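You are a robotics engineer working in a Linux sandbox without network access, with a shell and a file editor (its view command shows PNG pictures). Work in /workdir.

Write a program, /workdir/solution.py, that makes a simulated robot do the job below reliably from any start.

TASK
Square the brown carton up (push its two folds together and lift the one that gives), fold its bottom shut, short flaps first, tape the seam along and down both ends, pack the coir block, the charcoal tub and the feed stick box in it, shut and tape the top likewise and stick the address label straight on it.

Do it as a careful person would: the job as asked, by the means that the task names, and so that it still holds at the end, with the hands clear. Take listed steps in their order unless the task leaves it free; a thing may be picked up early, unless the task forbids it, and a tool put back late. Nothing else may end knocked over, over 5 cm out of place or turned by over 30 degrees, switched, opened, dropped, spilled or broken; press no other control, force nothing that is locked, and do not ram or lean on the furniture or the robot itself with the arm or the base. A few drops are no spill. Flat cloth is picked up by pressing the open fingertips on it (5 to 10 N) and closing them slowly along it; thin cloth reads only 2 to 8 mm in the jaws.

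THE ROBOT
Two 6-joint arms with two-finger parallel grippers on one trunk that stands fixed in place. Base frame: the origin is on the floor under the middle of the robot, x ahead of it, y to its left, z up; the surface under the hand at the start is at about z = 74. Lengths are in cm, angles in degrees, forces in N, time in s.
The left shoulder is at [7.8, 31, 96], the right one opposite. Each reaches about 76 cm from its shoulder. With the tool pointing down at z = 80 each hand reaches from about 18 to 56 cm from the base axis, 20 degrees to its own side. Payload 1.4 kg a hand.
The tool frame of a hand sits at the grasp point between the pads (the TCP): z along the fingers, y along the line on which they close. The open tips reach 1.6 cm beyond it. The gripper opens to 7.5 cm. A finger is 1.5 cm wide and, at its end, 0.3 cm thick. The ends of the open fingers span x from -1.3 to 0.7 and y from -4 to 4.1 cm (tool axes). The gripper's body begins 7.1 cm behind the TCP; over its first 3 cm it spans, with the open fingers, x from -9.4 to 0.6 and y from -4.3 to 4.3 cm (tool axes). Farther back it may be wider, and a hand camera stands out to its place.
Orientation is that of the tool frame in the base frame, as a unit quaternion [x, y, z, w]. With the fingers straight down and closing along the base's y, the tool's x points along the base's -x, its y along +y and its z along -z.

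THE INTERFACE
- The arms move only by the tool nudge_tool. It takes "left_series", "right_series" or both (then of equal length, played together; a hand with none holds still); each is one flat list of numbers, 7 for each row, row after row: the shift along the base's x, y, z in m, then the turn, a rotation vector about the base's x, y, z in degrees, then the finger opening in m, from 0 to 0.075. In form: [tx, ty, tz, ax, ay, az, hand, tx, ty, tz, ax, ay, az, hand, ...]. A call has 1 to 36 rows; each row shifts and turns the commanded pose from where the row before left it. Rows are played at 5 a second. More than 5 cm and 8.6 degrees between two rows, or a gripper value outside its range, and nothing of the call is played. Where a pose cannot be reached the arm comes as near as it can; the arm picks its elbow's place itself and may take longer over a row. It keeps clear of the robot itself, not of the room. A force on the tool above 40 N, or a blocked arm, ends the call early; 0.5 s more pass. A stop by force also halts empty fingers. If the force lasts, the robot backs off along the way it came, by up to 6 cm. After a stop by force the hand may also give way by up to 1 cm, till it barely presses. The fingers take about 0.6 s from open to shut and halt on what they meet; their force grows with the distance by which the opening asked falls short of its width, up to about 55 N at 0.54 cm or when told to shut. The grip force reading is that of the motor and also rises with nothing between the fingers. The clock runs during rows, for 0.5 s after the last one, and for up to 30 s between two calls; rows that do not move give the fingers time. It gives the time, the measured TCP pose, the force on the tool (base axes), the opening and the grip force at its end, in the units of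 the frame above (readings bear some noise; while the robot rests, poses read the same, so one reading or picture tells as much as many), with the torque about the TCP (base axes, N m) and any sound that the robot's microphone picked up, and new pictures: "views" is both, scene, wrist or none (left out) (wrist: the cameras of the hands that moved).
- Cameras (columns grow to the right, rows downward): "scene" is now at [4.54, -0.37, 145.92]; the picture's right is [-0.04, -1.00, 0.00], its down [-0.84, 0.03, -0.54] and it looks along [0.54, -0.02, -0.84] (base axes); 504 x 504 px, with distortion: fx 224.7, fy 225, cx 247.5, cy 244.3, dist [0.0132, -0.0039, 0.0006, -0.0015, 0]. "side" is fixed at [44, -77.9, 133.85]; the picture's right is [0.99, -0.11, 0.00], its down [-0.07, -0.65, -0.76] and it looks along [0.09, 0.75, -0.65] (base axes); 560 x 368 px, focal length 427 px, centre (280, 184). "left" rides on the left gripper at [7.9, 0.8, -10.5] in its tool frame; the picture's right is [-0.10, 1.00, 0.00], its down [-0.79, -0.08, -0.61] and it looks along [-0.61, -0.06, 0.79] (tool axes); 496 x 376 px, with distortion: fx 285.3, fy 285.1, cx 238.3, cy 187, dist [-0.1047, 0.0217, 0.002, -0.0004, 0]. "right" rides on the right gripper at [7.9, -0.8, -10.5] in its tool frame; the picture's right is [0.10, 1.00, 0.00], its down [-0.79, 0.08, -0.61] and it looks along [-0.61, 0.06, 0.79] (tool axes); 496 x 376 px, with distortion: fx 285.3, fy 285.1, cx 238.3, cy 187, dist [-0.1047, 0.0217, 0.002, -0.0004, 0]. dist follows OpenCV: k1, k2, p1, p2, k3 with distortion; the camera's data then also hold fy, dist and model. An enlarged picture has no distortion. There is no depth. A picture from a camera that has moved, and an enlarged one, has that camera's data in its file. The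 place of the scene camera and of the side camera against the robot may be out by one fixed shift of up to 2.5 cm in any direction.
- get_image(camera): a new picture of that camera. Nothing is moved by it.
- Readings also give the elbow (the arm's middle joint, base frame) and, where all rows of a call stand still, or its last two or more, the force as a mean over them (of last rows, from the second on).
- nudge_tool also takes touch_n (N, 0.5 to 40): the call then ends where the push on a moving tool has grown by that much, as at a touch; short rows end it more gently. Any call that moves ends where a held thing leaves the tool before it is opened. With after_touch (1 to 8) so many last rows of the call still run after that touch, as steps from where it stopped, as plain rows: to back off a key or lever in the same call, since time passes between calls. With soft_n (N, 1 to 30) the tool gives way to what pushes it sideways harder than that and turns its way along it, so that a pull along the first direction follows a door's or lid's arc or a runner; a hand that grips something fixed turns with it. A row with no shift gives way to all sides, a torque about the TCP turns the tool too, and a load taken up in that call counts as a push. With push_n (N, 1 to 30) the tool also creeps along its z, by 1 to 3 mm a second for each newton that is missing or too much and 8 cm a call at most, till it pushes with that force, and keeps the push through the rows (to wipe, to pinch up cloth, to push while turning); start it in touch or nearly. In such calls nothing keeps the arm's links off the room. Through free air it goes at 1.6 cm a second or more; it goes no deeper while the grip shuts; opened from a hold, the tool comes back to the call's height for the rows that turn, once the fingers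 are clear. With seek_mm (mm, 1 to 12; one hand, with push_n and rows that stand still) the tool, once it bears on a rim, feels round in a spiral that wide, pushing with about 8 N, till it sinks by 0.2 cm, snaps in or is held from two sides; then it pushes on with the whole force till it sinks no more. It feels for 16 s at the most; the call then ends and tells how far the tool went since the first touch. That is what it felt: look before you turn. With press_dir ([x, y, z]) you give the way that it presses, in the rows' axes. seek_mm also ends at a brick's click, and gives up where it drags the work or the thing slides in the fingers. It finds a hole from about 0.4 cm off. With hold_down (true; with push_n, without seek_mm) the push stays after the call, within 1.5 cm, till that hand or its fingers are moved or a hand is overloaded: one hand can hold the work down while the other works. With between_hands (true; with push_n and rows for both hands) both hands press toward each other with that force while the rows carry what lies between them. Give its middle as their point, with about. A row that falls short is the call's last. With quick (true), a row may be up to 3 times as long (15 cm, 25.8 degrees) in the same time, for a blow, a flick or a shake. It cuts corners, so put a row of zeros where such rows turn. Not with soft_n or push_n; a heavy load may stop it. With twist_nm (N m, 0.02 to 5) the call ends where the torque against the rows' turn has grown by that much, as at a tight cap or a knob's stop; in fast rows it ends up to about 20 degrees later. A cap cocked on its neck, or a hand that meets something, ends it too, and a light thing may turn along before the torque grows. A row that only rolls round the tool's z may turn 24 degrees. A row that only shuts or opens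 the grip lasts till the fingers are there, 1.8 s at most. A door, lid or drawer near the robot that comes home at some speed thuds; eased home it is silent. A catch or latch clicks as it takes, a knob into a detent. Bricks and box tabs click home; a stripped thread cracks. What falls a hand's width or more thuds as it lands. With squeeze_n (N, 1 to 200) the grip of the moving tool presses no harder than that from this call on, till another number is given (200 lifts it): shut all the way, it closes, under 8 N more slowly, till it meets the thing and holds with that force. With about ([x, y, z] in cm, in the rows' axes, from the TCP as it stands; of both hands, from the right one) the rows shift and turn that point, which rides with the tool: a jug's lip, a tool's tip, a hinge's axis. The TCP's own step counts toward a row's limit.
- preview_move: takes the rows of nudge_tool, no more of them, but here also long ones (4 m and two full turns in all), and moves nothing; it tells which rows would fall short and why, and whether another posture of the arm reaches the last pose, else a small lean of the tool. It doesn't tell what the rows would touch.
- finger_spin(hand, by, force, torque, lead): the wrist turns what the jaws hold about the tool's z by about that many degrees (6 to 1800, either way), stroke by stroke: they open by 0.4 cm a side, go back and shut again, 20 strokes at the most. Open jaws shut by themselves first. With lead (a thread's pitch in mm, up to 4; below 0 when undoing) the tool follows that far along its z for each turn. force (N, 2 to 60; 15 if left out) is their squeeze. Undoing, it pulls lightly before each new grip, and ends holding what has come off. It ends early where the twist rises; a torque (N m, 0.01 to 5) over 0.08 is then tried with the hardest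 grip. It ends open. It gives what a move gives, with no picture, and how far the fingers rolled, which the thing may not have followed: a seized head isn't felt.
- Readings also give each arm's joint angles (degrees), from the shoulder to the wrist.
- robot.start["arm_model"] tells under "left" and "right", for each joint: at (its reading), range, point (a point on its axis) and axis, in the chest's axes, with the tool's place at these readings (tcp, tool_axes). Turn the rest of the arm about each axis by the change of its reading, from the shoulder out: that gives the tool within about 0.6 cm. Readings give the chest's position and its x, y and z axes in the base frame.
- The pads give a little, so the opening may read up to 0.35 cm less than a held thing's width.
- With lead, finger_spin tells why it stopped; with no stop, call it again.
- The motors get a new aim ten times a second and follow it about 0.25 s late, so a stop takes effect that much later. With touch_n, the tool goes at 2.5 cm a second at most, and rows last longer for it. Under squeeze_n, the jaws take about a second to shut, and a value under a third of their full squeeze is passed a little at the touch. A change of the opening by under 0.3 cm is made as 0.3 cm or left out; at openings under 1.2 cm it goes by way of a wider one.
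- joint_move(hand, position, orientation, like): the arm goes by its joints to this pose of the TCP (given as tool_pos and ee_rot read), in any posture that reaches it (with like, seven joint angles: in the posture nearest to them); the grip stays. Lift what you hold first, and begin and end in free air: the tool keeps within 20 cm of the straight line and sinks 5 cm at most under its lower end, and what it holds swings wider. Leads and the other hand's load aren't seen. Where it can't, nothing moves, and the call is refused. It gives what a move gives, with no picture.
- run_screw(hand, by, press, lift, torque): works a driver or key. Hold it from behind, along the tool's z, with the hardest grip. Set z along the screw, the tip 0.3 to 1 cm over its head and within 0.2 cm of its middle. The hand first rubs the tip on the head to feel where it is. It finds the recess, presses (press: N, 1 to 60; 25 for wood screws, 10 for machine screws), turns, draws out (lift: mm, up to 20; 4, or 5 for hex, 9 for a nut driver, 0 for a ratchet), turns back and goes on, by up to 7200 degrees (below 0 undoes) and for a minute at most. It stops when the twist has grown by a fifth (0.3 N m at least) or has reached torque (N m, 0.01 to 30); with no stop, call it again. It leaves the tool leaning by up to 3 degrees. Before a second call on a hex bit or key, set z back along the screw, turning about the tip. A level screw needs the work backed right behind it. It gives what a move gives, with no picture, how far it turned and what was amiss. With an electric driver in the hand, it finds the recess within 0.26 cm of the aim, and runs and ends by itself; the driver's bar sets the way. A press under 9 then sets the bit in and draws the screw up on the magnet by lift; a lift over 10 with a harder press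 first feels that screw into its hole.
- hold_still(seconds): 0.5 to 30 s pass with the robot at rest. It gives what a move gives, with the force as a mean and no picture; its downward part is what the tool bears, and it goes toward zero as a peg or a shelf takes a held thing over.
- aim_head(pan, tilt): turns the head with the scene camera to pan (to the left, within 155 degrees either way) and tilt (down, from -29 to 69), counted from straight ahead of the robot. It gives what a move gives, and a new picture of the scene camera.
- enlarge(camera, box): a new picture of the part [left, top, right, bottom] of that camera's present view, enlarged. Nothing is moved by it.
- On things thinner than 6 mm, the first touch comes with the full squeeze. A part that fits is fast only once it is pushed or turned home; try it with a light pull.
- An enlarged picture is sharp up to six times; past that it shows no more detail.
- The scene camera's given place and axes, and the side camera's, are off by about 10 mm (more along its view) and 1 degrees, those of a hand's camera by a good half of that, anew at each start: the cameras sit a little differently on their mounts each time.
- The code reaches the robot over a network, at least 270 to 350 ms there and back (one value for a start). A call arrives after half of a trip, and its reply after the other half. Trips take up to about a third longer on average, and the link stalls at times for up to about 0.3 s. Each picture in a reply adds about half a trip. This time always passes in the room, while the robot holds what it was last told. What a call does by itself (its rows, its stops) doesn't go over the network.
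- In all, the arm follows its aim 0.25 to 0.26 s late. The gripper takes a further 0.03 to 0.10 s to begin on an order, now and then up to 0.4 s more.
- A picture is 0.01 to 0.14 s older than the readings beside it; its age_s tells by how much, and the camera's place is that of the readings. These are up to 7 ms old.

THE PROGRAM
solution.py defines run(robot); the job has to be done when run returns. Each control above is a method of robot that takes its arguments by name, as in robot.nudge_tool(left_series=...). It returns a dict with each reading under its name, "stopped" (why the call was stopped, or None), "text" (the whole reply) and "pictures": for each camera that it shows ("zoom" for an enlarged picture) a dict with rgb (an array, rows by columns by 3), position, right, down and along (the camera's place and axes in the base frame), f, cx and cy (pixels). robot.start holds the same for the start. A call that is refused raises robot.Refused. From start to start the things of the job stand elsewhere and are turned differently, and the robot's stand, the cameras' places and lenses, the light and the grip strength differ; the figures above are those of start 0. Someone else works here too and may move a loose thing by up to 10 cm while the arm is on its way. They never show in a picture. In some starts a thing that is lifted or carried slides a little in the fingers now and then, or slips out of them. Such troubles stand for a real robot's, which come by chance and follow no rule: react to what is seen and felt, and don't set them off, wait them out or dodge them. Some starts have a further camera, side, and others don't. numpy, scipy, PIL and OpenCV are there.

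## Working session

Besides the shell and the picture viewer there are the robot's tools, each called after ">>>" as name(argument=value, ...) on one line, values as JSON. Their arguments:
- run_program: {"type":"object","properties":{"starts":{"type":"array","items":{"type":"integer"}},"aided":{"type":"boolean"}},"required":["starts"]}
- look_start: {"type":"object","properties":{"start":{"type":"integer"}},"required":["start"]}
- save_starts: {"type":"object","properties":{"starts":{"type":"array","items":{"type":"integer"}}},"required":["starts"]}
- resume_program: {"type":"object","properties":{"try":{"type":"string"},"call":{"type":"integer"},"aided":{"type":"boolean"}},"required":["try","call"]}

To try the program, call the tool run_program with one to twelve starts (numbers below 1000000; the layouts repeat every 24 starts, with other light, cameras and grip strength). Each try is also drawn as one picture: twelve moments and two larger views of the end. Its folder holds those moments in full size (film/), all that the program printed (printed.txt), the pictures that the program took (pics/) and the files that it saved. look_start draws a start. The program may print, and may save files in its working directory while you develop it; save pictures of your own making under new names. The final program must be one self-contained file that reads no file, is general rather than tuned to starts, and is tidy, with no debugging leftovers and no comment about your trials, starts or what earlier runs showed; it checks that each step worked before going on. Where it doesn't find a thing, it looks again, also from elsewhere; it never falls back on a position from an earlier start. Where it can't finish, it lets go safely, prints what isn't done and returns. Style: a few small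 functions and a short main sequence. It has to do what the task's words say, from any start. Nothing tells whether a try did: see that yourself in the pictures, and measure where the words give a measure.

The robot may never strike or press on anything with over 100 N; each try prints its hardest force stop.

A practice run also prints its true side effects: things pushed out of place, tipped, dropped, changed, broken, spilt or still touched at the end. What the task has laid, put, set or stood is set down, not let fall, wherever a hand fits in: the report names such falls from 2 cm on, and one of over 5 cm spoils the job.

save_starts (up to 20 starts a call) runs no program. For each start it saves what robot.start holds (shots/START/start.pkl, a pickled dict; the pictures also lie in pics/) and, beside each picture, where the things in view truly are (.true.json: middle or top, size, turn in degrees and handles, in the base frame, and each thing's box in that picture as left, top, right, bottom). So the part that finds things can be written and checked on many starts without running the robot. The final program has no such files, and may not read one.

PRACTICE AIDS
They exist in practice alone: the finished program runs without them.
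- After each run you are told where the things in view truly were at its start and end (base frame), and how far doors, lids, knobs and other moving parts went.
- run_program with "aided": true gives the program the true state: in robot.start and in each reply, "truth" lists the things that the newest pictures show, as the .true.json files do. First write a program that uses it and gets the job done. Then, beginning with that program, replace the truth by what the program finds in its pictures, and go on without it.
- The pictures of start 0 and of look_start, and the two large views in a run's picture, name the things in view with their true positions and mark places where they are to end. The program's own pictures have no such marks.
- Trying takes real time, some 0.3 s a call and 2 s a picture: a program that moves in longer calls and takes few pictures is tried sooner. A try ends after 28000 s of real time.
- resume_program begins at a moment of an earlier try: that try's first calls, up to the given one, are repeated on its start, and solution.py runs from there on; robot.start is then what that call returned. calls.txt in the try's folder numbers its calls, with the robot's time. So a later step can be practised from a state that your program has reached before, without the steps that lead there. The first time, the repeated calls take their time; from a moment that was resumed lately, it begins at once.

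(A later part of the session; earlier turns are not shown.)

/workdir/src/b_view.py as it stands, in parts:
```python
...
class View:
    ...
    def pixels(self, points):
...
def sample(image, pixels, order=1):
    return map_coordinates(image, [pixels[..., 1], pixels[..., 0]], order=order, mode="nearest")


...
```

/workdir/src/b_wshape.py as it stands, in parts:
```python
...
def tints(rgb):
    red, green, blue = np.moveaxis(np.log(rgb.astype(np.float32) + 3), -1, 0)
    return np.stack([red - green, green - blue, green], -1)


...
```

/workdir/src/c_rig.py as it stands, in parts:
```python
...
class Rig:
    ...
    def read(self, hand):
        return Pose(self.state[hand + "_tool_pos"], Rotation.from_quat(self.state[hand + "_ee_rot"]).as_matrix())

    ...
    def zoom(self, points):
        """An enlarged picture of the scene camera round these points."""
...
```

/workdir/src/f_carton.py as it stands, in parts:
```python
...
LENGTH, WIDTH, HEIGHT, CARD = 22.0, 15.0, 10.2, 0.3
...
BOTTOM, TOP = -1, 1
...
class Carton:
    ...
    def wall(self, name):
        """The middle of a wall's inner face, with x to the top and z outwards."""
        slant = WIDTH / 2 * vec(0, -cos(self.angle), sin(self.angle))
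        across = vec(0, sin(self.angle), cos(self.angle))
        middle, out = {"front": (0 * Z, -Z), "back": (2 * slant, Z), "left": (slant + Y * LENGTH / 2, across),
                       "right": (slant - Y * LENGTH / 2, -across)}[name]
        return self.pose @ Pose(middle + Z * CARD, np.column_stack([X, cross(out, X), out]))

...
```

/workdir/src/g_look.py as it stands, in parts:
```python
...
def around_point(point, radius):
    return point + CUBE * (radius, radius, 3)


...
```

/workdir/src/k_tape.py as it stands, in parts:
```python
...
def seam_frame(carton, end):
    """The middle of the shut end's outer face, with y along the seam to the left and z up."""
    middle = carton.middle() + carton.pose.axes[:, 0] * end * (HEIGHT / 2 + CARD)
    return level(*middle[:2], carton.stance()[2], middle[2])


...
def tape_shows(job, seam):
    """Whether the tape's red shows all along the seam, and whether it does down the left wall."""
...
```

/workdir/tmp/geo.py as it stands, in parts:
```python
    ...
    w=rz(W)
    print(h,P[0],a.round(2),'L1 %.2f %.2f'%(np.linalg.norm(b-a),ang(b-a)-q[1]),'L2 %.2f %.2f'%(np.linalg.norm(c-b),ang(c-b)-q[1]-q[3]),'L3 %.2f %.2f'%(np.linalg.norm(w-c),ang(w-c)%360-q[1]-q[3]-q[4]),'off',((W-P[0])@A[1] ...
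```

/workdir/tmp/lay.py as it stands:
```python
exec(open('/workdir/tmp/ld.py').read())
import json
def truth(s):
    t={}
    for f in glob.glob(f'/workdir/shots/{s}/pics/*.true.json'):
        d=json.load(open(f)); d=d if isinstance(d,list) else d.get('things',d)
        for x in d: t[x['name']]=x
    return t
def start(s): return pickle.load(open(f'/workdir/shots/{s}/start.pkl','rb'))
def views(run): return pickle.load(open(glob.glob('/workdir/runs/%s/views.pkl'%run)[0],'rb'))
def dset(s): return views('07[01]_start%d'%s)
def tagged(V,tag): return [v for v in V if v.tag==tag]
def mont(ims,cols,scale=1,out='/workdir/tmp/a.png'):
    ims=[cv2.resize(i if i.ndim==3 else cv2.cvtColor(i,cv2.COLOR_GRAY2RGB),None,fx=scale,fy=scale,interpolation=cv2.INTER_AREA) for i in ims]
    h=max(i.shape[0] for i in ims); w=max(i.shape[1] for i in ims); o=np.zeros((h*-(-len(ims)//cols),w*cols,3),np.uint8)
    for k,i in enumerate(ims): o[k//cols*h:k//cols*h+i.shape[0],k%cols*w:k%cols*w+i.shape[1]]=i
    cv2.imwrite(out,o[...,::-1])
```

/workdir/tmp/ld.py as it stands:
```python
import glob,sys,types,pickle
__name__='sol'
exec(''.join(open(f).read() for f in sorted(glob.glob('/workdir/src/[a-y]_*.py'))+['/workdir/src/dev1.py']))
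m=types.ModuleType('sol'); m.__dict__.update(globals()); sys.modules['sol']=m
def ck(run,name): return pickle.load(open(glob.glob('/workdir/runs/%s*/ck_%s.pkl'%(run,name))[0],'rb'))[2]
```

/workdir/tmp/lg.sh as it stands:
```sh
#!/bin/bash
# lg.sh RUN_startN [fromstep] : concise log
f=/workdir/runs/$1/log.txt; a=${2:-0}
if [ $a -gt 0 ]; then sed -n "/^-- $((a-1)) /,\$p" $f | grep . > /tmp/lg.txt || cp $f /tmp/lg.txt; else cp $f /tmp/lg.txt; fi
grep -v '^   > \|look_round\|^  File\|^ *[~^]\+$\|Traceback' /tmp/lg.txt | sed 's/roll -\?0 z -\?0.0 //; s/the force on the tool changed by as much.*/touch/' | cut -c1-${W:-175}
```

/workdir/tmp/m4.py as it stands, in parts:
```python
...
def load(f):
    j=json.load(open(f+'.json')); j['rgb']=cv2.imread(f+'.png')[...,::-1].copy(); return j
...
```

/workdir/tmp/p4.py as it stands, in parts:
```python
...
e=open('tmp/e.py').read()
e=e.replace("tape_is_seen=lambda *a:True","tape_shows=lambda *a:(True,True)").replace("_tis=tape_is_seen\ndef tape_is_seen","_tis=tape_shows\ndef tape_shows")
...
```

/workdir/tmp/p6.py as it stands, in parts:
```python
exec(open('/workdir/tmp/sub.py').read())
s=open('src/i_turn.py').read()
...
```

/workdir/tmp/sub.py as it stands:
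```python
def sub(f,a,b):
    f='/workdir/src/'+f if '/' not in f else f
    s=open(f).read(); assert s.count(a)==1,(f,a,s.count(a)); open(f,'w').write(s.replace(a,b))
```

```bash
cd /workdir; grep -H Trouble runs/091_*/log.txt | cut -c6-200; tmp/lg.sh 091_start93 6 | cut -c1-260
```

```text
091_start102/log.txt:Trouble: the tape has a gap.
091_start93/log.txt:Trouble: the carton did not stay square.
091_start93/log.txt:Trouble: the tape has a gap.
091_start93/log.txt:Trouble: the tape has a gap.
091_start93/log.txt:Trouble: the tape has a gap.
091_start93/log.txt:Trouble: the tape has a gap.
091_start93/log.txt:Trouble: the tape has a gap.
091_start93/log.txt:Trouble: the tape did not stick on the first wall.
091_start95/log.txt:Trouble: a move was stopped in row 12 (left hand): the force on the tool passed its limit at 40 N (the readings are from after the stop).
091_start95/log.txt:Trouble: the carton was not under the hands.
091_start95/log.txt:Trouble: the carton was not under the hands.
091_start95/log.txt:Trouble: a short flap stands too high.
091_start95/log.txt:Trouble: the hand met something on its way to the feed stick box.
091_start96/log.txt:Trouble: the coir block was not under the hand.
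091_start97/log.txt:Trouble: a short flap stands too high.
091_start98/log.txt:Trouble: the hand met something on its way to the feed stick box.
-- 5 fold the bottom's long flaps done, call 336, t 1108, real 2345
    saw C[ 46.9 -24.2  33.1  90. ] ang 90 bb=45 fb=49 lb=84 rb=84 q0.75 SEARCHED err [-0.   0.4 -1.2 -0.1] ang +2 rb 84/91
    locate:1101  tape g P(39.1,-63.6,74.0;34) err [-0.3 -0.8] -0
    confirm:1143  tape g P(39.5,-63.3,74.0;34) err [ 0.1 -0.5] 0
    confirm:1143  tape g P(39.4,-63.3,74.0;35) err [ 0.  -0.5] 1
    bear 1 calls [-5.  8. 28.]
    saw C[ 46.8 -24.5  33.   90. ] ang 86 bb=90 fb=90 lb=84 rb=84 q0.84  err [-0.1  0.1 -0.9  0. ] ang -1 lb 84/90 rb 84/91
    bear 2 calls [-2.  6. 22.]
    strip  . [+0.1s+0.4] . r r . . . r r . [-0.3] r [+0.0] rr [+0.4] r [+0.5s-0.5] rr [+0.4] rr . r . . . r r | S .
    locate:1101  tape g P(39.6,-64.0,74.0;37) err [-0.2 -0.9] 1
    saw C[ 46.8 -24.5  33.2  90. ] ang 88 bb=79 fb=75 lb=84 rb=84 q0.87  err [-0.1  0.5 -1.2 -0.1] ang +1 fb 75/90 rb 84/91
    tape seen (np.False_, np.False_)
Trouble: the tape has a gap.
    saw C[ 46.7 -24.4  33.4  90. ] ang 88 bb=80 fb=74 lb=84 rb=84 q0.87  err [-0.1  0.6 -1.  -0.1] ang +1 fb 74/90 rb 84/91
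    locate:1101  tape g P(39.5,-64.0,74.0;35) err [-0.3 -0.9] -1
    confirm:1143  tape g P(39.9,-63.7,74.0;36) err [ 0.1 -0.6] 0
    confirm:1143  tape g P(39.8,-63.8,74.0;36) err [ 0.  -0.7] 0
    bear 1 calls [-3.  4. 27.]
    saw C[ 46.7 -24.6  33.9  90. ] ang 88 bb=90 fb=90 lb=84 rb=84 q0.85  err [-0.2  0.4 -0.5  0. ] ang +1 lb 84/90 rb 84/91
    bear 2 calls [-0.  4. 23.]
    strip  . [+0.3] . r r . . . r . . [-0.2] r [?] rr [+0.2] r [+0.0] rr [+0.3] rr r . . . r r | S .
    locate:1101  tape g P(39.2,-64.8,74.0;36) err [-0.3 -0.9] 0
    saw C[ 46.8 -24.6  33.2  90. ] ang 89 bb=80 fb=78 lb=84 rb=84 q0.87  err [-0.1  0.4 -1.4 -0.2] ang +1 fb 78/90 rb 84/91
    tape seen (np.False_, np.False_)
Trouble: the tape has a gap.
    saw C[ 46.7 -24.6  33.9  90. ] ang 88 bb=80 fb=76 lb=84 rb=84 q0.86  err [-0.3  0.4 -0.7 -0.2] ang +1 fb 76/90 rb 84/91
    locate:1101  tape g P(39.2,-64.8,74.0;36) err [-0.3 -0.9] -0
    confirm:1143  tape g P(39.5,-64.5,74.0;36) err [-0.  -0.6] 0
    confirm:1143  tape g P(39.5,-64.5,74.0;37) err [-0.  -0.6] 1
    bear 1 calls [-1.  3. 26.]
    saw C[ 46.8 -24.9  34.1  90. ] ang 86 bb=90 fb=90 lb=84 rb=84 q0.86  err [-0.1  0.1 -0.4 -0. ] ang -2 lb 84/90 rb 84/91
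    bear 2 calls [-0.  3. 22.]
    strip  . [+0.4] . r . . . . . r . . [+0.1] r [?] r [-0.4] r [-0.1] rr [+0.3] rr . r . . . r r | S .
    locate:1101  tape g P(39.5,-65.2,74.0;36) err [-0.3 -0.8] -0
    saw C[ 46.8 -24.6  32.9  90. ] ang 89 bb=79 fb=73 lb=84 rb=84 q0.86  err [-0.2  0.5 -1.7 -0.2] ang +1 fb 73/90 rb 84/91
    tape seen (np.False_, np.False_)
Trouble: the tape has a gap.
    saw C[ 46.7 -24.5  33.8  90. ] ang 88 bb=80 fb=75 lb=84 rb=84 q0.86  err [-0.2  0.6 -0.8 -0.2] ang +0 fb 75/90 rb 84/91
    locate:1101  tape g P(39.5,-65.2,74.0;35) err [-0.3 -0.8] -1
    confirm:1143  tape g P(39.9,-64.9,74.0;36) err [ 0.1 -0.5] 0
    confirm:1143  tape g P(39.8,-65.1,74.0;37) err [-0.  -0.7] 1
    bear 1 calls [-2.  3. 22.]
    saw C[ 46.6 -24.6  34.1  90. ] ang 89 bb=90 fb=90 lb=84 rb=84 q0.85  err [-0.3  0.4 -0.5 -0. ] ang +1 lb 84/90 rb 84/91
    bear 2 calls [-2.  5. 23.]
    strip  . [-0.3] . r r . . . . r . [+0.2] r [?] rr [+0.2] r [+0.0] rr [+0.2] rr r . . . . r r | S .
    locate:1101  tape g P(39.3,-66.2,74.0;37) err [-0.4 -0.9] -0
    saw C[ 46.8 -24.6  33.4  90. ] ang 89 bb=79 fb=75 lb=84 rb=84 q0.86  err [-0.1  0.5 -1.1 -0.1] ang +1 fb 75/90 rb 84/91
    tape seen (np.False_, np.False_)
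Trouble: the tape has a gap.
    saw C[ 46.9 -24.6  33.1  90. ] ang 89 bb=80 fb=75 lb=84 rb=84 q0.86  err [-0.1  0.5 -1.4 -0.1] ang +1 fb 75/90 rb 84/91
    locate:1101  tape g P(39.3,-66.2,74.0;36) err [-0.4 -0.9] -1
    locate:1101  tape g P(39.4,-66.2,74.0;37) err [-0.3 -0.9] -0
    confirm:1143  tape g P(39.7,-66.0,74.0;37) err [ 0.  -0.7] -0
    confirm:1143  tape g P(39.7,-66.0,74.0;37) err [-0.  -0.7] -0
    locate:1101  tape g P(40.0,-63.7,74.0;35) err [-0.3 -0.9] -1
    confirm:1143  tape g P(40.4,-63.4,74.0;36) err [ 0.1 -0.6] -0
    confirm:1143  tape g P(40.3,-63.4,74.0;36) err [-0.  -0.6] 0
    bear 1 calls [-2.  3. 26.]
    saw C[ 46.8 -24.8  34.1  90. ] ang 88 bb=90 fb=90 lb=84 rb=84 q0.84  err [-0.2  0.2 -0.4  0. ] ang +1 lb 84/90 rb 84/91
    bear 2 calls [-2.  4. 22.]
    strip  . [-0.2] . r r . . . r . . [-0.0] r [?] rr [+0.5] r [+0.1] rr [+0.2] rr r . . . . r r | S .
    locate:1101  tape g P(40.8,-64.5,74.0;36) err [-0.3 -0.8] -1
    saw C[ 46.8 -24.6  33.3  90. ] ang 89 bb=81 fb=80 lb=84 rb=84 q0.85  err [-0.1  0.5 -1.3 -0. ] ang +1 fb 80/90 rb 84/91
    tape seen (np.False_, np.False_)
Trouble: the tape has a gap.
    saw C[ 46.8 -24.6  33.1  90. ] ang 88 bb=81 fb=77 lb=84 rb=84 q0.86  err [-0.2  0.5 -1.5 -0. ] ang +1 fb 77/90 rb 84/91
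    locate:1101  tape g P(40.8,-64.5,74.0;36) err [-0.3 -0.8] -1
    confirm:1143  tape g P(41.1,-64.2,74.0;37) err [ 0.  -0.5] -0
    confirm:1143  tape g P(41.0,-64.3,74.0;38) err [-0.1 -0.6] 1
    bear 1 calls [-4.  7. 26.]
    saw C[ 46.7 -24.7  33.8  90. ] ang 87 bb=90 fb=90 lb=84 rb=84 q0.85  err [-0.2  0.4 -0.7  0. ] ang -0 lb 84/90 rb 84/91
Trouble: the tape did not stick on the first wall.
    elif not attempt(job,globals()[step.__name__],*args): raise Failed('gave up')
sol.Failed: gave up
```

```bash
cd /workdir && cat src/k_tape.py
```

```text
# ---------------------------------------------------------------- the tape gun

GUN_WEIGHT, GUN_MIDDLE = 4.5, vec(2.5, 0, 2.7)
GUN_BALLS = np.array([(*(ROLL + 2.9 * heading(a)), 2.9) for a in range(0, 360, 45)]
                     + [(x, -1.7, 3, 1.6) for x in (-14, -11.5, -9, -6.5, -4)]
                     + [(14.2, -5.1, z, 1.25) for z in (1.2, 3, 4.6)] + [(12.5, -3, z, 0.8) for z in (0.8, 3, 5)])


def gun_grip(tilt, along, side, lean=0):
    """The tool pose on the gun's handle; side is 1 with the hand's camera towards the roll, else -1."""
    return Pose((along, -1.7, 2.6), rot(X, lean) @ tool_axes(vec(sin(tilt), 0, -cos(tilt)), X * side))


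TAPING_GRIP = gun_grip(10, -4.8, 1)


def grip_rooms(job, gun, grip):
    """The margins of the open right hand beside the gun's roll, on the lying gun and above it."""
    boxes = job.space.boxes([GUN])
    yield Boxes(KINDS[GUN].boxes[:4]).gaps(carried(grip, hand_balls(5))).min() - 1
    yield job.space.room("right", gun @ grip, boxes, 5) + 1
    yield job.space.room("right", gun @ grip + Z * 8, boxes, 5)


def take_gun(job, grip):
    pick_up(job, "right", GUN, job.places[GUN], grip, GUN_BALLS, 2.2, 5, 200)


def leave_gun(job, place):
    rig, pose = job.rig, place @ job.held["right"][1]
    job.space.travel("right", pose + Z * 4, speed=3)
    rig.feel("right", [pose + Z * 0.2], 0.7, 14)
    rig.set_grip("right", 5)
    job.release("right")
    job.put(GUN, place)
    rig.move({"right": pose + Z * 8}, speed=2)
    job.park("right")
    locate(job, GUN, radius=20)


def move_gun(job, places):
    """Carries the gun to the first of these places that can be reached."""
    locate(job, GUN)
    grips = [grip for grip in product(range(-10, 31, 10), (-5, -6.5, -8), (-1, 1), (0, -14, 14, -24, 24))
             if min(grip_rooms(job, job.places[GUN], gun_grip(*grip))) > 0.2]
    rooms = lambda o: chain(grip_rooms(job, places[o[0]], gun_grip(*o[1:4])), grip_rooms(job, job.places[GUN], gun_grip(*o[1:])))
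    place, *grip = job.space.best([(place, *grip) for place in range(len(places)) for grip in grips], rooms, "move the tape gun",
                                  lambda o: o[0] / len(places) + abs(o[1] - 10) / 60 - (o[2] + 5) / 6 + abs(o[4]) / 15, enough=1.5)
    take_gun(job, gun_grip(*grip))
    job.hold("right", GUN, gun_grip(*grip[:3]), GUN_BALLS)
    leave_gun(job, places[place])


def lay_gun_ready(job):
    """Lays the gun aside, turned so that the hand can take it the way round that taping needs."""
    if GUN in job.turned and min(grip_rooms(job, job.places[GUN], TAPING_GRIP)) > 0.5:
        return
    roll, things = job.homes[GUN] @ ROLL, job.space.boxes([GUN, "table"])
    gap = lambda place: things.gaps(carried(place, GUN_BALLS)).min()
    places = [placed(vec(x, y, roll[2]), rot(Z, yaw), ROLL) for x, y, yaw in product(
        np.arange(job.edge + 8, roll[0] + 1, 2), range(-62, -47, 2), (35, 42, 50, 60))]
    places = [place for place in places if gap(place) > 1.5 and min(grip_rooms(job, place, TAPING_GRIP)) > 1.2]
    move_gun(job, sorted(places, key=lambda place: norm(place @ ROLL - (41, -59, 77)) - min(gap(place), 8))[:40])
    job.turned.add(GUN)


def put_gun_back(job):
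    for attempt in range(4):
        off, turn = job.places[GUN].gap(job.homes[GUN])
        if off < 3 and turn < 20:
            return
        try:
            move_gun(job, [job.homes[GUN] @ Pose(shift, rot(Z, yaw)) for yaw in (0, 12, -12) for shift in (0 * X, -1.5 * X, Y - X)])
        except NoWay:
            lay_gun_ready(job)
    raise Failed("the tape gun is not back in its place")


# ---------------------------------------------------------------- taping

def seam_frame(carton, end):
    """The middle of the shut end's outer face, with y along the seam to the left and z up."""
    middle = carton.middle() + carton.pose.axes[:, 0] * end * (HEIGHT / 2 + CARD)
    return level(*middle[:2], carton.stance()[2], middle[2])


def gun_pose(seam, along, height, lean):
    """The tool pose that puts the roller there, the handle leaning ahead of it."""
    down, ahead = seam.axes @ vec(0, -sin(lean), -cos(lean)), seam.axes @ vec(0, cos(lean), -sin(lean))
    return placed(seam @ vec(0, along, height), np.column_stack([down, -ahead, cross(ahead, down)]), ROLLER) @ TAPING_GRIP


class Strip:
    """A strip of tape being laid; `aim` is the seam as the hand has to follow it to keep the roller on it."""

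    def __init__(self, job, seam):
        self.job, self.rig, self.seam, self.aim = job, job.rig, seam, seam

    def poses(self, points):
        """What to aim at for each point (along, height, lean, push along, push up) of the roller's way."""
        held, press = TAPING_GRIP.inverse(), self.job.press
        return [press("right", press("right", gun_pose(self.aim, *point[:3]), Z * GUN_WEIGHT, held @ GUN_MIDDLE),
                      self.aim.axes @ vec(0, *point[3:]), held @ ROLLER) for point in points]

    def roll(self, *points, speed=0.8):
        """Leads the roller through these points and gives what was heard."""
        self.rig.move({"right": self.poses(points)}, speed=speed, rest=2)
        return self.rig.state["text"]

    def roller(self):
        return self.aim.inverse() @ (self.rig.pose("right") @ (TAPING_GRIP.inverse() @ ROLLER))

    def centre(self):
        """Steers by what the head sees: the seam's dark line, and the edge between the roller's black end and its tape."""
        middle, across = vec(0, self.roller()[1], max(self.roller()[2], 1.2)), np.arange(-7, 4, 0.05)
        view = self.rig.zoom(around_point(self.seam @ middle, 7))
        tint = tints(cv2.GaussianBlur(view.rgb, (0, 0), 1)) - view.grey
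        cuts = lambda points: [sample(tint[..., k], view.pixels(self.seam @ (np.array(points)[:, None] + across[:, None] * X)))
                               for k in (0, 2)]
        facing = unit((self.seam.inverse() @ view.camera.pos - middle) * (0, 1, 1))
        red, bright = np.mean(cuts([middle + 1.2 * rot(X, turn) @ facing for turn in range(-30, 31, 15)]), axis=1)
        edge = max(range(36, 162), key=lambda k: (red + bright)[k + 4] - (red + bright)[k - 4])
        if red[edge + 7] - red[edge - 7] > 0.2 and min(bright[edge - 34], bright[edge + 7]) - bright[edge - 7] > 0.4:
            self.aim -= self.seam.axes[:, 0] * np.clip(across[edge] + 2.6, -2, 2)
        red, bright = cuts([Y * along for along in np.clip(middle[1] + np.arange(1.5, 6.1, 0.5), -10.5, 10.5)])
        beside = lambda values: np.minimum(np.roll(values, 8, 1), np.roll(values, -8, 1))
        dip = np.median((beside(bright) - bright) * (beside(red) > 0.1), axis=0) * (abs(across) < 3)
        if dip.max() > 0.7:
            self.aim, self.seam = (frame + frame.axes[:, 0] * across[dip.argmax()] for frame in (self.aim, self.seam))

    def up_first_wall(self):
        """Rolls up the first wall till the roller is felt to slip over the edge."""
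        self.roll((-15, 2.5, -25, 0, 0), speed=2)
        self.centre()
        self.roll((-15, -4.8, -25, 0, 0), speed=2)
        start = self.roll((-14, -4.8, -25, 0, 0), (-12.5, -4.8, -25, 5, 0), speed=0.5)
        if " rip" not in start + self.roll((self.roller()[1], -3.2, -25, 4.2, 0)):
            raise Failed("the tape did not stick on the first wall")
        wall, sounds = self.roller()[1], ""
        for height in np.arange(-2.5, 4, 0.7):
            sounds += self.roll((wall, height, -25, 4.2, 0))
            if self.roller()[1] > wall + 1:
                self.aim += self.seam.axes @ vec(0.5, 0, height - 0.5)
                return sounds + self.roll((wall + 1, 1.2, -25, 1, -7))
        raise Failed("the tape gun did not get over the first edge")

    def along_top(self, *points):
        sounds = ""
        for along, lean, push in points:
            self.centre()
            sounds += self.roll((along, 1.2, lean, 1, -push))
        return sounds

    def over_last_edge(self):
        """Rolls on till the roller is felt to spring off the edge, and a little way down the last wall."""
        self.centre()
        top = min(1.2, self.roller()[2] + 0.2)
        lead = lambda along: self.roller() @ vec(0, 1, -1) - along
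        sounds, before = self.roll((8.5, top, 45, 1, -6)), lead(8.5)
        for along in np.arange(9.2, 12.8, 0.7):
            sounds += self.roll((along, top, 45, 1, -6))
            if lead(along) > before + 1.3:
                break
        self.wall = along + 0.8
        return sounds + self.roll((self.wall, -1.7, 53, -1, 0))

    def down_last_wall(self):
        """Rolls half way down the wall and tells whether the tape was heard to unroll there."""
        sounds = self.roll((self.wall, -2, 53, -4.5, 0), (self.wall, -3.7, 53, -4.5, 0))
        whole = "snap" not in sounds
        return (sounds + self.roll((self.wall, -5.3, 53, -4.5, 0))).count(" rip") > 1 and whole

    def cut(self):
        """Tilts the gun till its blade meets the wall, and draws it off."""
        for lean in (35, 25, 15):
            if "snap" in self.roll((self.wall, -5.3, lean, -4.5, 0)):
                break
        self.roll((self.wall + 2.5, -5.3, lean, 0, 0))


def bear_down(job, pose, asked, force):
    """The left fingertips press down at about this pose, and harder until they feel the force."""
    for attempt in range(6):
        job.rig.move({"left": job.press("left", pose, -Z * asked)}, speed=0.6, rest=3)
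        missing = force - job.rig.force("left")[2]
        if missing < 3:
            return
        if attempt and missing > force - 6:
            break
        asked += min(0.9 * missing, 12)
    raise Failed("the left hand found no hold on the carton")


def hold_flaps(job, seam, end):
    """The open left hand presses both long flaps shut ahead of the gun."""
    space, shut = job.space, job.around(job.carton.changed(flaps={(wall, end): 90 for wall in LONG}))
    gun = space.balls("right", gun_pose(seam, 0, 1.2, 0))

    turns = tips_first(rot(X, -lean) @ tool_axes(-Z, Y * side) for lean in range(10, 70, 5) for side in (1, -1))
    pose = lambda axes, height: touching(seam @ vec(0, 8.5, height), seam.axes @ axes, Z, OPEN)

    def rooms(axes):
        yield space.room("left", pose(axes, 0), shut, OPEN, gun, (pose(axes, 0) @ TIP, 6))
        yield space.room("left", pose(axes, 6.5), space.boxes(), OPEN)
    choice = space.best(turns, rooms, "hold the flaps", lambda axes: 2.3 * abs(axes[1, 2] + sin(35)))
    space.travel("left", pose(choice, 6.5), width=OPEN)
    met = 4.5 if min(job.carton.flaps[wall, end] for wall in LONG) < 55 else 0.3
    job.rig.move({"left": [job.press("left", pose(choice, height), -Z * 22 * max(0, 1 - height / met))
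                           for height in (5, 4, 3, 2, 1, 0.3)]}, speed=0.6)
    bear_down(job, pose(choice, 0), 22, 20)
    job.expect(job.carton.changed(flaps={(wall, end): 90 for wall in LONG}))
    return pose(choice, 0)


def hold_carton(job, strip):
    """The left fingertips press on the far flap, clear of the gun's way over the last edge."""
    space, boxes, seam = job.space, job.space.boxes(), strip.seam
    way = [(0, 1.2, 0, 1, -10), (4, 1.2, 20, 1, -10), (8.5, 1.2, 45, 1, -6), (12.5, 1.2, 46, 1, -6),
           (13.3, -1.5, 54, -1, 0), (13.3, -5.5, 54, -4.5, 0)]
    gun = np.vstack([space.balls("right", gun_pose(seam, *point[:3])) for point in way])
    turns = [axes for axes in tips_first(tool_turns(72, 12)) if axes[:, 2] @ seam.axes[:, 0] < 0.1]
    pose = lambda o: touching(seam @ vec(5.6, o[1], 0), o[0], Z)

    def rooms(o):
        yield space.room("left", pose(o), boxes, SHUT, gun, (pose(o) @ TIP, 6))
        yield 0 if job.rig.in_the_way(job.press("left", pose(o), -Z * 28), strip.poses(way)) else 9
    choice = space.best(product(turns, (2, 7)), rooms, "hold the carton", lambda o: 2 + 2 * o[0][2, 2], enough=1.5)
    space.travel("left", pose(choice) + Z * 2.5, width=SHUT)
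    bear_down(job, pose(choice), 16, 23)
    return pose(choice)


def lift_off(job, pose):
    job.rig.move({"left": [pose, pose + Z * 3]}, speed=1)


def tape_shows(job, seam):
    """Whether the tape's red shows all along the seam, and whether it does down the left wall."""
    top = np.array([(0, along, 0) for along in np.arange(-10, 10.1, 1.25)])
    tail = np.array([(0, LENGTH / 2 + CARD, -depth) for depth in np.arange(1.5, 4.1, 0.5)])
    view = job.rig.zoom(around_point(seam.pos, 15))
    red = lambda points: sample(tints(cv2.GaussianBlur(view.rgb, (0, 0), 1.5))[..., 0], view.pixels(seam @ points))
    redder = lambda line: np.minimum(red(line - X), red(line + X)) - (red(line - 5 * X) + red(line + 5 * X)) / 2
    return redder(top).min() > 0.04, redder(tail).mean() > 0.022


def tape_seam(job, end):
    shift_to(job, taping_place(job.place), 2.2, 3.5)
    locate(job, GUN)
    lay_gun_ready(job)
    take_gun(job, TAPING_GRIP)
    seam = seam_frame(job.carton, end)
    job.space.travel("right", gun_pose(seam, -16, -5, -22))
    confirm_carton(job)
    held = hold_flaps(job, seam, end)
    see_carton(job, shut=end)
    strip = Strip(job, seam_frame(job.carton, end))
    sounds = strip.up_first_wall() + strip.along_top((-8, -12, 10), (-4, 0, 10), (0, 0, 10))
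    lift_off(job, held)
    held = hold_carton(job, strip)
    sounds += strip.along_top((4, 20, 10)) + strip.over_last_edge()
    tail_heard = strip.down_last_wall()
    strip.cut()
    lift_off(job, held)
    job.park("left")
    leave_gun(job, job.places[GUN])
    see_carton(job)
    top_seen, tail_seen = tape_shows(job, seam_frame(job.carton, end))
    if "snap" in sounds or not top_seen or not (tail_seen or tail_heard):
        raise Failed("the tape has a gap")
    job.taped.add(end)
    job.seen = job.carton.changed(flaps={(wall, end): 90 for wall in LONG + SHORT})
    job.expect(job.seen)
```

```bash
cd /workdir && cat > tmp/t1.py <<'E'
exec(open('/workdir/tmp/lay.py').read())
ims=[]
for run in ('091_start93','091_start102'):
    V=[v for v in views(run) if 'tape_shows' in v.tag]
    for v in V[:3]:
        im=v.rgb.copy(); ims.append(im); print(run,v.call,v.grey,im[200:300,200:300].reshape(-1,3).mean(0))
mont(ims,3,1)
E
python tmp/t1.py; sed -n '/^def tints/,/^def box_points/p' src/b_wshape.py
```

```text
091_start93 418 [0.07 0.1  5.33] [253.52 193.85 115.4 ]
091_start93 491 [0.07 0.1  5.33] [253.44 193.87 115.64]
091_start93 566 [0.07 0.1  5.33] [253.48 193.94 115.67]
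091_start102 279 [0.02 0.04 5.02] [183.88 132.45  77.08]
091_start102 544 [0.02 0.04 5.02] [177.86 126.84  72.76]
091_start102 625 [0.02 0.04 5.02] [177.74 126.93  73.06]
def tints(rgb):
    red, green, blue = np.moveaxis(np.log(rgb.astype(np.float32) + 3), -1, 0)
    return np.stack([red - green, green - blue, green], -1)


def grey_tint(rgb):
    """The tint of the picture's bright, colourless parts."""
    pixels = rgb[::4, ::4].reshape(-1, 3)
    pixels = pixels[(pixels.max(1) < 250) & (pixels.max(1) > 0.6 * np.percentile(pixels.max(1), 90))]
    tint = tints(pixels if len(pixels) else rgb[0])
    strength = abs(tint[:, :2]).sum(1)
    return np.median(tint[strength <= np.percentile(strength, 40)], 0)


def box_points(low, high):
```

View /workdir/tmp/a.png

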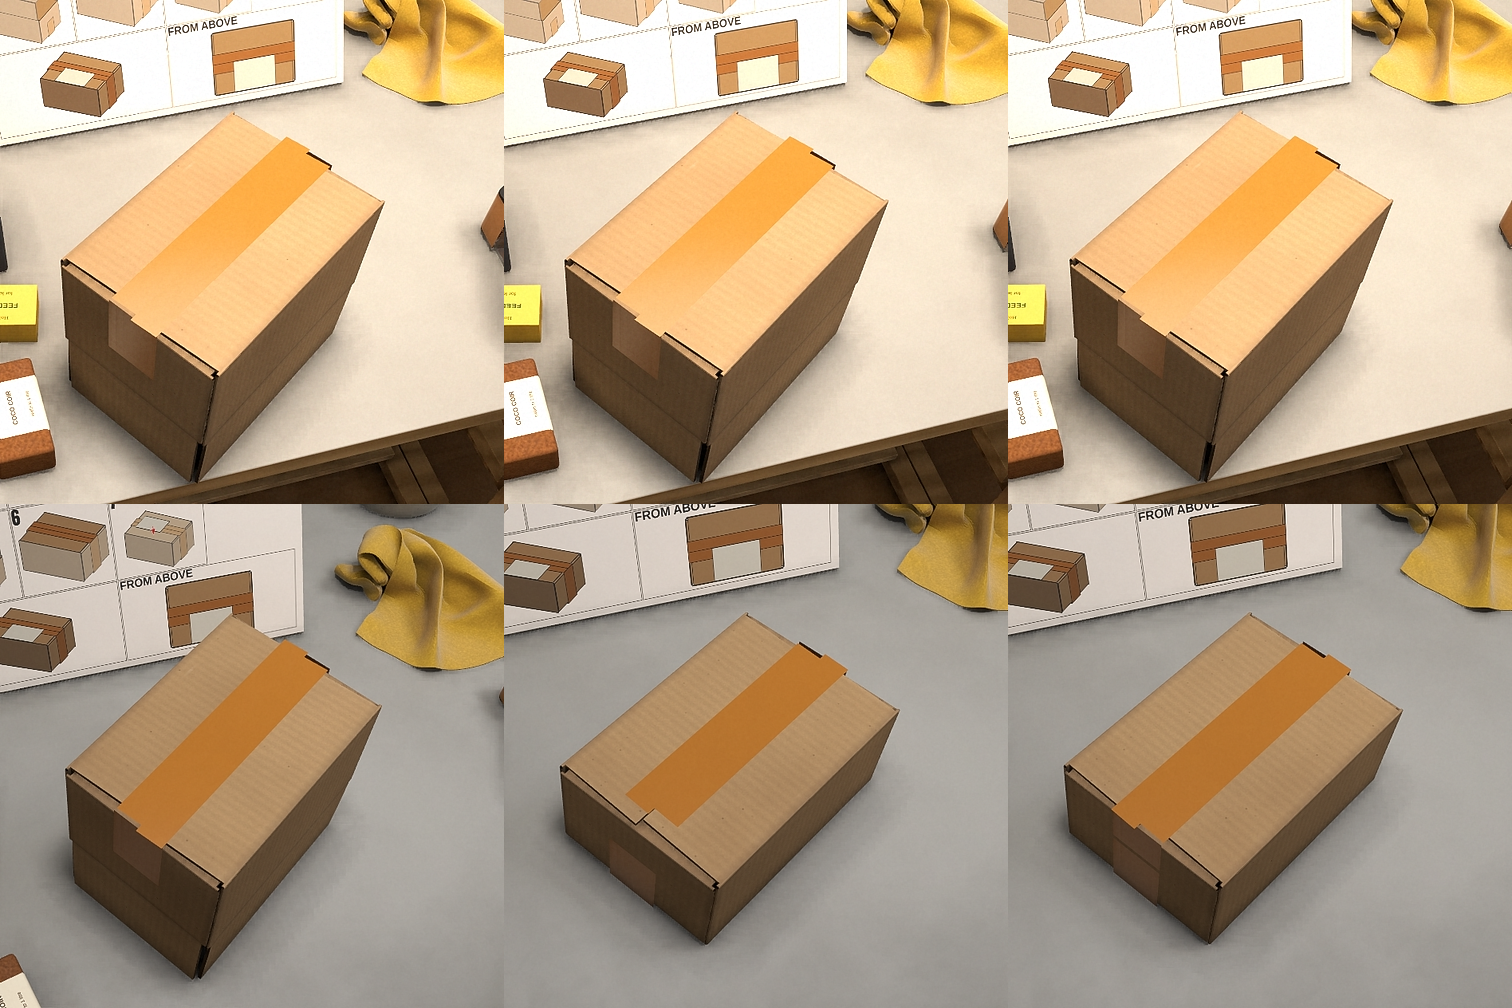

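```bash
cd /workdir && grep -h "strip\|tape seen" runs/091_start102/log.txt; cat > tmp/t2.py <<'E'
exec(open('/workdir/tmp/lay.py').read())
import os
OUT=[]
for d in sorted(glob.glob('/workdir/runs/0[89]*_start*')):
    if not os.path.exists(d+'/views.pkl'): continue
    W=pickle.load(open(d+'/views.pkl','rb'))
    for v in W:
        if 'tape_shows' in v.tag:
            end=BOTTOM if v.tag.startswith('6') else TOP
            OUT.append((os.path.basename(d),v.call,end,v,seam_frame(v.prior,end)))
pickle.dump(OUT,open('/workdir/tmp/tapes.pkl','wb')); print(len(OUT))
E
python tmp/t2.py; cat > tmp/t3.py <<'E'
exec(open('/workdir/tmp/lay.py').read())
OUT=pickle.load(open('/workdir/tmp/tapes.pkl','rb'))
top = np.array([(0, along, 0) for along in np.arange(-10, 10.1, 1.25)])
tail = np.array([(0, LENGTH / 2 + CARD, -depth) for depth in np.arange(1.5, 4.1, 0.5)])
R=[]
for run,call,end,v,seam in OUT:
    T=tints(cv2.GaussianBlur(v.rgb,(0,0),1.5))
    t=lambda P: np.stack([sample(T[...,k],v.pixels(seam@P)) for k in range(3)],-1)
    def diff(line): 
        c=(t(line-5*X)+t(line+5*X))/2; return np.stack([t(line-X)-c,t(line+X)-c])
    d=diff(top); e=diff(tail)
    red=d[...,0].min(0); sat=(d[...,0]+d[...,1]).min(0); k=sat.argmin()
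    R.append((sat.min(),'%s %d %d top red %.3f sat %.3f @%d %s | tail red %.3f gb %.3f br %.2f'%(run,call,end,red.min(),sat.min(),k,d[:,k].round(2).tolist(),e[...,0].min(0).mean(),e[...,1].mean(),e[...,2].mean()),e[...,0].min(0).mean()))
for _,s,_ in sorted(R)[:22]: print(s)
print()
for _,s,_ in sorted(R,key=lambda r:r[2])[:14]: print(s)
E
python tmp/t3.py | cut -c1-260
```

```text
    strip  . [-1.0] . r r . . . r r . . [+0.0] r [-0.1] rrr [?] r [+0.4s-0.4] rr [+0.3] rr . . r . . . r . | rS .
    tape seen (np.True_, np.True_)
    strip  . [-1.0] . r r . . r . . . . . . [+0.1] . [-0.7] rr [-0.4] r [-0.1] rr [+0.1] rr . . . . . . . . | r . . .
    tape seen (np.False_, np.False_)
    strip  . [-0.8] . r r . . r . . r . . [-0.1] r [-0.4] r [-0.1] r [+0.0] rr [+0.1] rr . . r . . . . . | rS .
    tape seen (np.True_, np.True_)
54
091_start102 544 1 top red -0.001 sat -0.009 @16 [[-0.0, -0.009999999776482582, 0.029999999329447746], [0.019999999552965164, 0.029999999329447746, -0.019999999552965164]] | tail red -0.010 gb 0.002 br 0.01
091_start93 418 -1 top red 0.002 sat 0.052 @16 [[0.0, 0.05000000074505806, 0.0], [0.029999999329447746, 0.07999999821186066, -0.019999999552965164]] | tail red -0.019 gb -0.056 br 0.32
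091_start93 491 -1 top red 0.004 sat 0.059 @16 [[0.0, 0.05999999865889549, -0.0], [0.029999999329447746, 0.09000000357627869, -0.029999999329447746]] | tail red 0.005 gb -0.048 br 0.28
091_start93 641 -1 top red 0.005 sat 0.059 @16 [[0.009999999776482582, 0.05000000074505806, -0.009999999776482582], [0.029999999329447746, 0.07999999821186066, -0.029999999329447746]] | tail red 0.006 gb -0.044 br 0.28
091_start93 728 -1 top red 0.010 sat 0.064 @16 [[0.009999999776482582, 0.05000000074505806, -0.009999999776482582], [0.029999999329447746, 0.09000000357627869, -0.019999999552965164]] | tail red 0.008 gb -0.046 br 0.29
091_start93 566 -1 top red 0.006 sat 0.065 @16 [[0.009999999776482582, 0.05999999865889549, -0.0], [0.029999999329447746, 0.09000000357627869, -0.029999999329447746]] | tail red 0.003 gb -0.050 br 0.29
086_start46 283 -1 top red 0.134 sat 0.297 @16 [[0.12999999523162842, 0.1599999964237213, -0.019999999552965164], [0.1599999964237213, 0.20999999344348907, -0.05000000074505806]] | tail red 0.119 gb 0.112 br -0.01
091_start95 416 -1 top red 0.141 sat 0.340 @16 [[0.14000000059604645, 0.20000000298023224, -0.03999999910593033], [0.15000000596046448, 0.2199999988079071, -0.05999999865889549]] | tail red 0.043 gb -0.009 br 0.16
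091_start94 279 -1 top red 0.148 sat 0.354 @16 [[0.15000000596046448, 0.20999999344348907, -0.05000000074505806], [0.15000000596046448, 0.27000001072883606, -0.05999999865889549]] | tail red 0.044 gb -0.061 br 0.18
091_start95 705 1 top red 0.172 sat 0.447 @16 [[0.17000000178813934, 0.27000001072883606, -0.10000000149011612], [0.18000000715255737, 0.3400000035762787, -0.12999999523162842]] | tail red 0.018 gb -0.094 br 0.20
091_start97 291 -1 top red 0.182 sat 0.508 @16 [[0.18000000715255737, 0.33000001311302185, -0.09000000357627869], [0.20000000298023224, 0.4000000059604645, -0.14000000059604645]] | tail red 0.061 gb -0.079 br 0.10
091_start94 519 1 top red 0.175 sat 0.516 @16 [[0.18000000715255737, 0.3400000035762787, -0.10999999940395355], [0.1899999976158142, 0.38999998569488525, -0.12999999523162842]] | tail red 0.022 gb -0.088 br 0.20
088_start73 276 -1 top red 0.192 sat 0.536 @16 [[0.1899999976158142, 0.3400000035762787, -0.10999999940395355], [0.20000000298023224, 0.4000000059604645, -0.12999999523162842]] | tail red 0.031 gb -0.089 br 0.16
091_start91 286 -1 top red 0.181 sat 0.562 @16 [[0.18000000715255737, 0.3799999952316284, -0.11999999731779099], [0.1899999976158142, 0.4399999976158142, -0.12999999523162842]] | tail red 0.061 gb 0.019 br 0.09
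091_start100 271 -1 top red 0.191 sat 0.583 @16 [[0.1899999976158142, 0.38999998569488525, -0.11999999731779099], [0.20000000298023224, 0.4399999976158142, -0.12999999523162842]] | tail red 0.082 gb 0.041 br 0.05
086_start31 288 -1 top red 0.192 sat 0.593 @16 [[0.1899999976158142, 0.4000000059604645, -0.12999999523162842], [0.20000000298023224, 0.4300000071525574, -0.14000000059604645]] | tail red 0.018 gb -0.056 br 0.21
088_start73 542 1 top red 0.207 sat 0.602 @16 [[0.20999999344348907, 0.38999998569488525, -0.15000000596046448], [0.20999999344348907, 0.41999998688697815, -0.15000000596046448]] | tail red 0.031 gb -0.093 br 0.14
086_start31 594 1 top red 0.198 sat 0.621 @16 [[0.20000000298023224, 0.41999998688697815, -0.15000000596046448], [0.20000000298023224, 0.4300000071525574, -0.1599999964237213]] | tail red 0.019 gb -0.107 br 0.20
088_start70 525 1 top red 0.201 sat 0.625 @15 [[0.20999999344348907, 0.4099999964237213, -0.15000000596046448], [0.20000000298023224, 0.4300000071525574, -0.12999999523162842]] | tail red 0.085 gb 0.059 br 0.06
088_start67 303 -1 top red 0.205 sat 0.626 @16 [[0.20000000298023224, 0.41999998688697815, -0.14000000059604645], [0.20999999344348907, 0.46000000834465027, -0.14000000059604645]] | tail red 0.096 gb 0.077 br 0.01
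091_start102 279 -1 top red 0.206 sat 0.644 @16 [[0.20999999344348907, 0.4399999976158142, -0.15000000596046448], [0.20999999344348907, 0.49000000953674316, -0.15000000596046448]] | tail red 0.037 gb -0.071 br 0.17
091_start97 545 1 top red 0.209 sat 0.650 @16 [[0.20999999344348907, 0.4399999976158142, -0.17000000178813934], [0.2199999988079071, 0.4699999988079071, -0.18000000715255737]] | tail red 0.054 gb -0.078 br 0.10

091_start93 418 -1 top red 0.002 sat 0.052 @16 [[0.0, 0.05000000074505806, 0.0], [0.029999999329447746, 0.07999999821186066, -0.019999999552965164]] | tail red -0.019 gb -0.056 br 0.32
091_start102 544 1 top red -0.001 sat -0.009 @16 [[-0.0, -0.009999999776482582, 0.029999999329447746], [0.019999999552965164, 0.029999999329447746, -0.019999999552965164]] | tail red -0.010 gb 0.002 br 0.01
091_start93 566 -1 top red 0.006 sat 0.065 @16 [[0.009999999776482582, 0.05999999865889549, -0.0], [0.029999999329447746, 0.09000000357627869, -0.029999999329447746]] | tail red 0.003 gb -0.050 br 0.29
091_start93 491 -1 top red 0.004 sat 0.059 @16 [[0.0, 0.05999999865889549, -0.0], [0.029999999329447746, 0.09000000357627869, -0.029999999329447746]] | tail red 0.005 gb -0.048 br 0.28
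091_start93 641 -1 top red 0.005 sat 0.059 @16 [[0.009999999776482582, 0.05000000074505806, -0.009999999776482582], [0.029999999329447746, 0.07999999821186066, -0.029999999329447746]] | tail red 0.006 gb -0.044 br 0.28
091_start93 728 -1 top red 0.010 sat 0.064 @16 [[0.009999999776482582, 0.05000000074505806, -0.009999999776482582], [0.029999999329447746, 0.09000000357627869, -0.019999999552965164]] | tail red 0.008 gb -0.046 br 0.29
086_start31 288 -1 top red 0.192 sat 0.593 @16 [[0.1899999976158142, 0.4000000059604645, -0.12999999523162842], [0.20000000298023224, 0.4300000071525574, -0.14000000059604645]] | tail red 0.018 gb -0.056 br 0.21
091_start95 705 1 top red 0.172 sat 0.447 @16 [[0.17000000178813934, 0.27000001072883606, -0.10000000149011612], [0.18000000715255737, 0.3400000035762787, -0.12999999523162842]] | tail red 0.018 gb -0.094 br 0.20
088_start71 597 1 top red 0.186 sat 0.683 @15 [[0.1899999976158142, 0.5, -0.1599999964237213], [0.1899999976158142, 0.49000000953674316, -0.15000000596046448]] | tail red 0.019 gb -0.109 br 0.15
086_start31 594 1 top red 0.198 sat 0.621 @16 [[0.20000000298023224, 0.41999998688697815, -0.15000000596046448], [0.20000000298023224, 0.4300000071525574, -0.1599999964237213]] | tail red 0.019 gb -0.107 br 0.20
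091_start94 519 1 top red 0.175 sat 0.516 @16 [[0.18000000715255737, 0.3400000035762787, -0.10999999940395355], [0.1899999976158142, 0.38999998569488525, -0.12999999523162842]] | tail red 0.022 gb -0.088 br 0.20
088_start72 271 -1 top red 0.206 sat 0.718 @16 [[0.20999999344348907, 0.5099999904632568, -0.15000000596046448], [0.20999999344348907, 0.5099999904632568, -0.15000000596046448]] | tail red 0.024 gb -0.103 br 0.18
088_start74 559 1 top red 0.181 sat 0.696 @15 [[0.1899999976158142, 0.5, -0.15000000596046448], [0.1899999976158142, 0.5299999713897705, -0.14000000059604645]] | tail red 0.028 gb -0.094 br 0.20
088_start67 545 1 top red 0.206 sat 0.658 @16 [[0.20999999344348907, 0.4399999976158142, -0.17000000178813934], [0.20999999344348907, 0.47999998927116394, -0.17000000178813934]] | tail red 0.030 gb 0.023 br 0.04
```

```bash
cd /workdir && python - <<'E'
exec(open('tmp/sub.py').read())
s=open('src/k_tape.py').read()
a=s.index('def tape_shows'); b=s.index('def tape_seam')
s=s[:a]+'''def tape_shows(job, seam):
    """Whether the tape's colour or gloss shows all along the seam, and whether it does down the left wall."""
    top = np.array([(0, along, 0) for along in np.arange(-10, 10.1, 1.25)])
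    tail = np.array([(0, LENGTH / 2 + CARD, -depth) for depth in np.arange(1.5, 4.1, 0.5)])
    view = job.rig.zoom(around_point(seam.pos, 15))
    rgb = cv2.GaussianBlur(view.rgb, (0, 0), 1.5)
    colour = lambda line: np.column_stack([sample(part, view.pixels(seam @ line)) for part in cv2.split(rgb)])

    def unlike_card(line):
        card = (tints(colour(line - 4.5 * X)) + tints(colour(line + 4.5 * X))) / 2
        red, yellow, bright = (np.array([tints(colour(line - X)), tints(colour(line + X))]) - card).T
        return (2 * red.clip(0) + abs(yellow) + bright.clip(0)).min(1)
    dazzling = colour(top)[:, 0] > 248
    return all((unlike_card(top) > 0.12) | dazzling), unlike_card(tail).mean() > 0.08


'''+s[b:]
open('src/k_tape.py','w').write(s)
E
cat > tmp/t3.py <<'E'
exec(open('/workdir/tmp/lay.py').read())
OUT=pickle.load(open('/workdir/tmp/tapes.pkl','rb'))
src=open('/workdir/src/k_tape.py').read(); src=src[src.index('def tape_shows'):src.index('def tape_seam')]
exec(src[:src.index('    return all(')]+'    return unlike_card(top),dazzling,unlike_card(tail).mean()')
class J: pass
R=[];N=[]
for run,call,end,v,seam in OUT:
    j=J(); j.rig=J(); j.rig.zoom=lambda p:v
    t,d,e=tape_shows(j,seam); R.append((np.where(d,9,t).min(),e,run,call,d.sum()))
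for r in sorted(R)[:5]: print('%.2f %.2f'%r[:2],*r[2:])
for r in sorted(R,key=lambda r:r[1])[:7]: print('%.2f %.2f'%r[:2],*r[2:])
# untaped: the look before taping
for d in sorted(glob.glob('/workdir/runs/091*')):
    for v in views(d.split('/')[-1]):
        if v.tag.split()[0] in('5',) and hasattr(v,'fit'): last=v
    j=J(); j.rig=J(); j.rig.zoom=lambda p:last
    t,dz,e=tape_shows(j,seam_frame(last.fit,BOTTOM)); print(d[-8:],'bare tail %.3f'%e)
E
python tmp/t3.py
```

```text
0.03 0.02 091_start102 544 0
0.42 0.33 086_start46 283 0
0.47 0.29 091_start95 416 0
0.49 0.32 091_start94 279 0
0.62 0.32 091_start95 705 0
0.03 0.02 091_start102 544 0
0.87 0.12 088_start67 545 0
0.90 0.22 086_start28 571 0
0.94 0.23 091_start101 536 0
0.72 0.24 091_start91 286 0
0.92 0.24 091_start99 275 0
0.93 0.24 088_start78 284 0
start100 bare tail 0.024
start101 bare tail 0.036
start102 bare tail 0.032
_start91 bare tail 0.020
_start92 bare tail 0.017
_start93 bare tail 0.012
_start94 bare tail 0.011
_start95 bare tail 0.008
_start96 bare tail 0.019
_start97 bare tail 0.017
_start98 bare tail 0.031
_start99 bare tail 0.017
```

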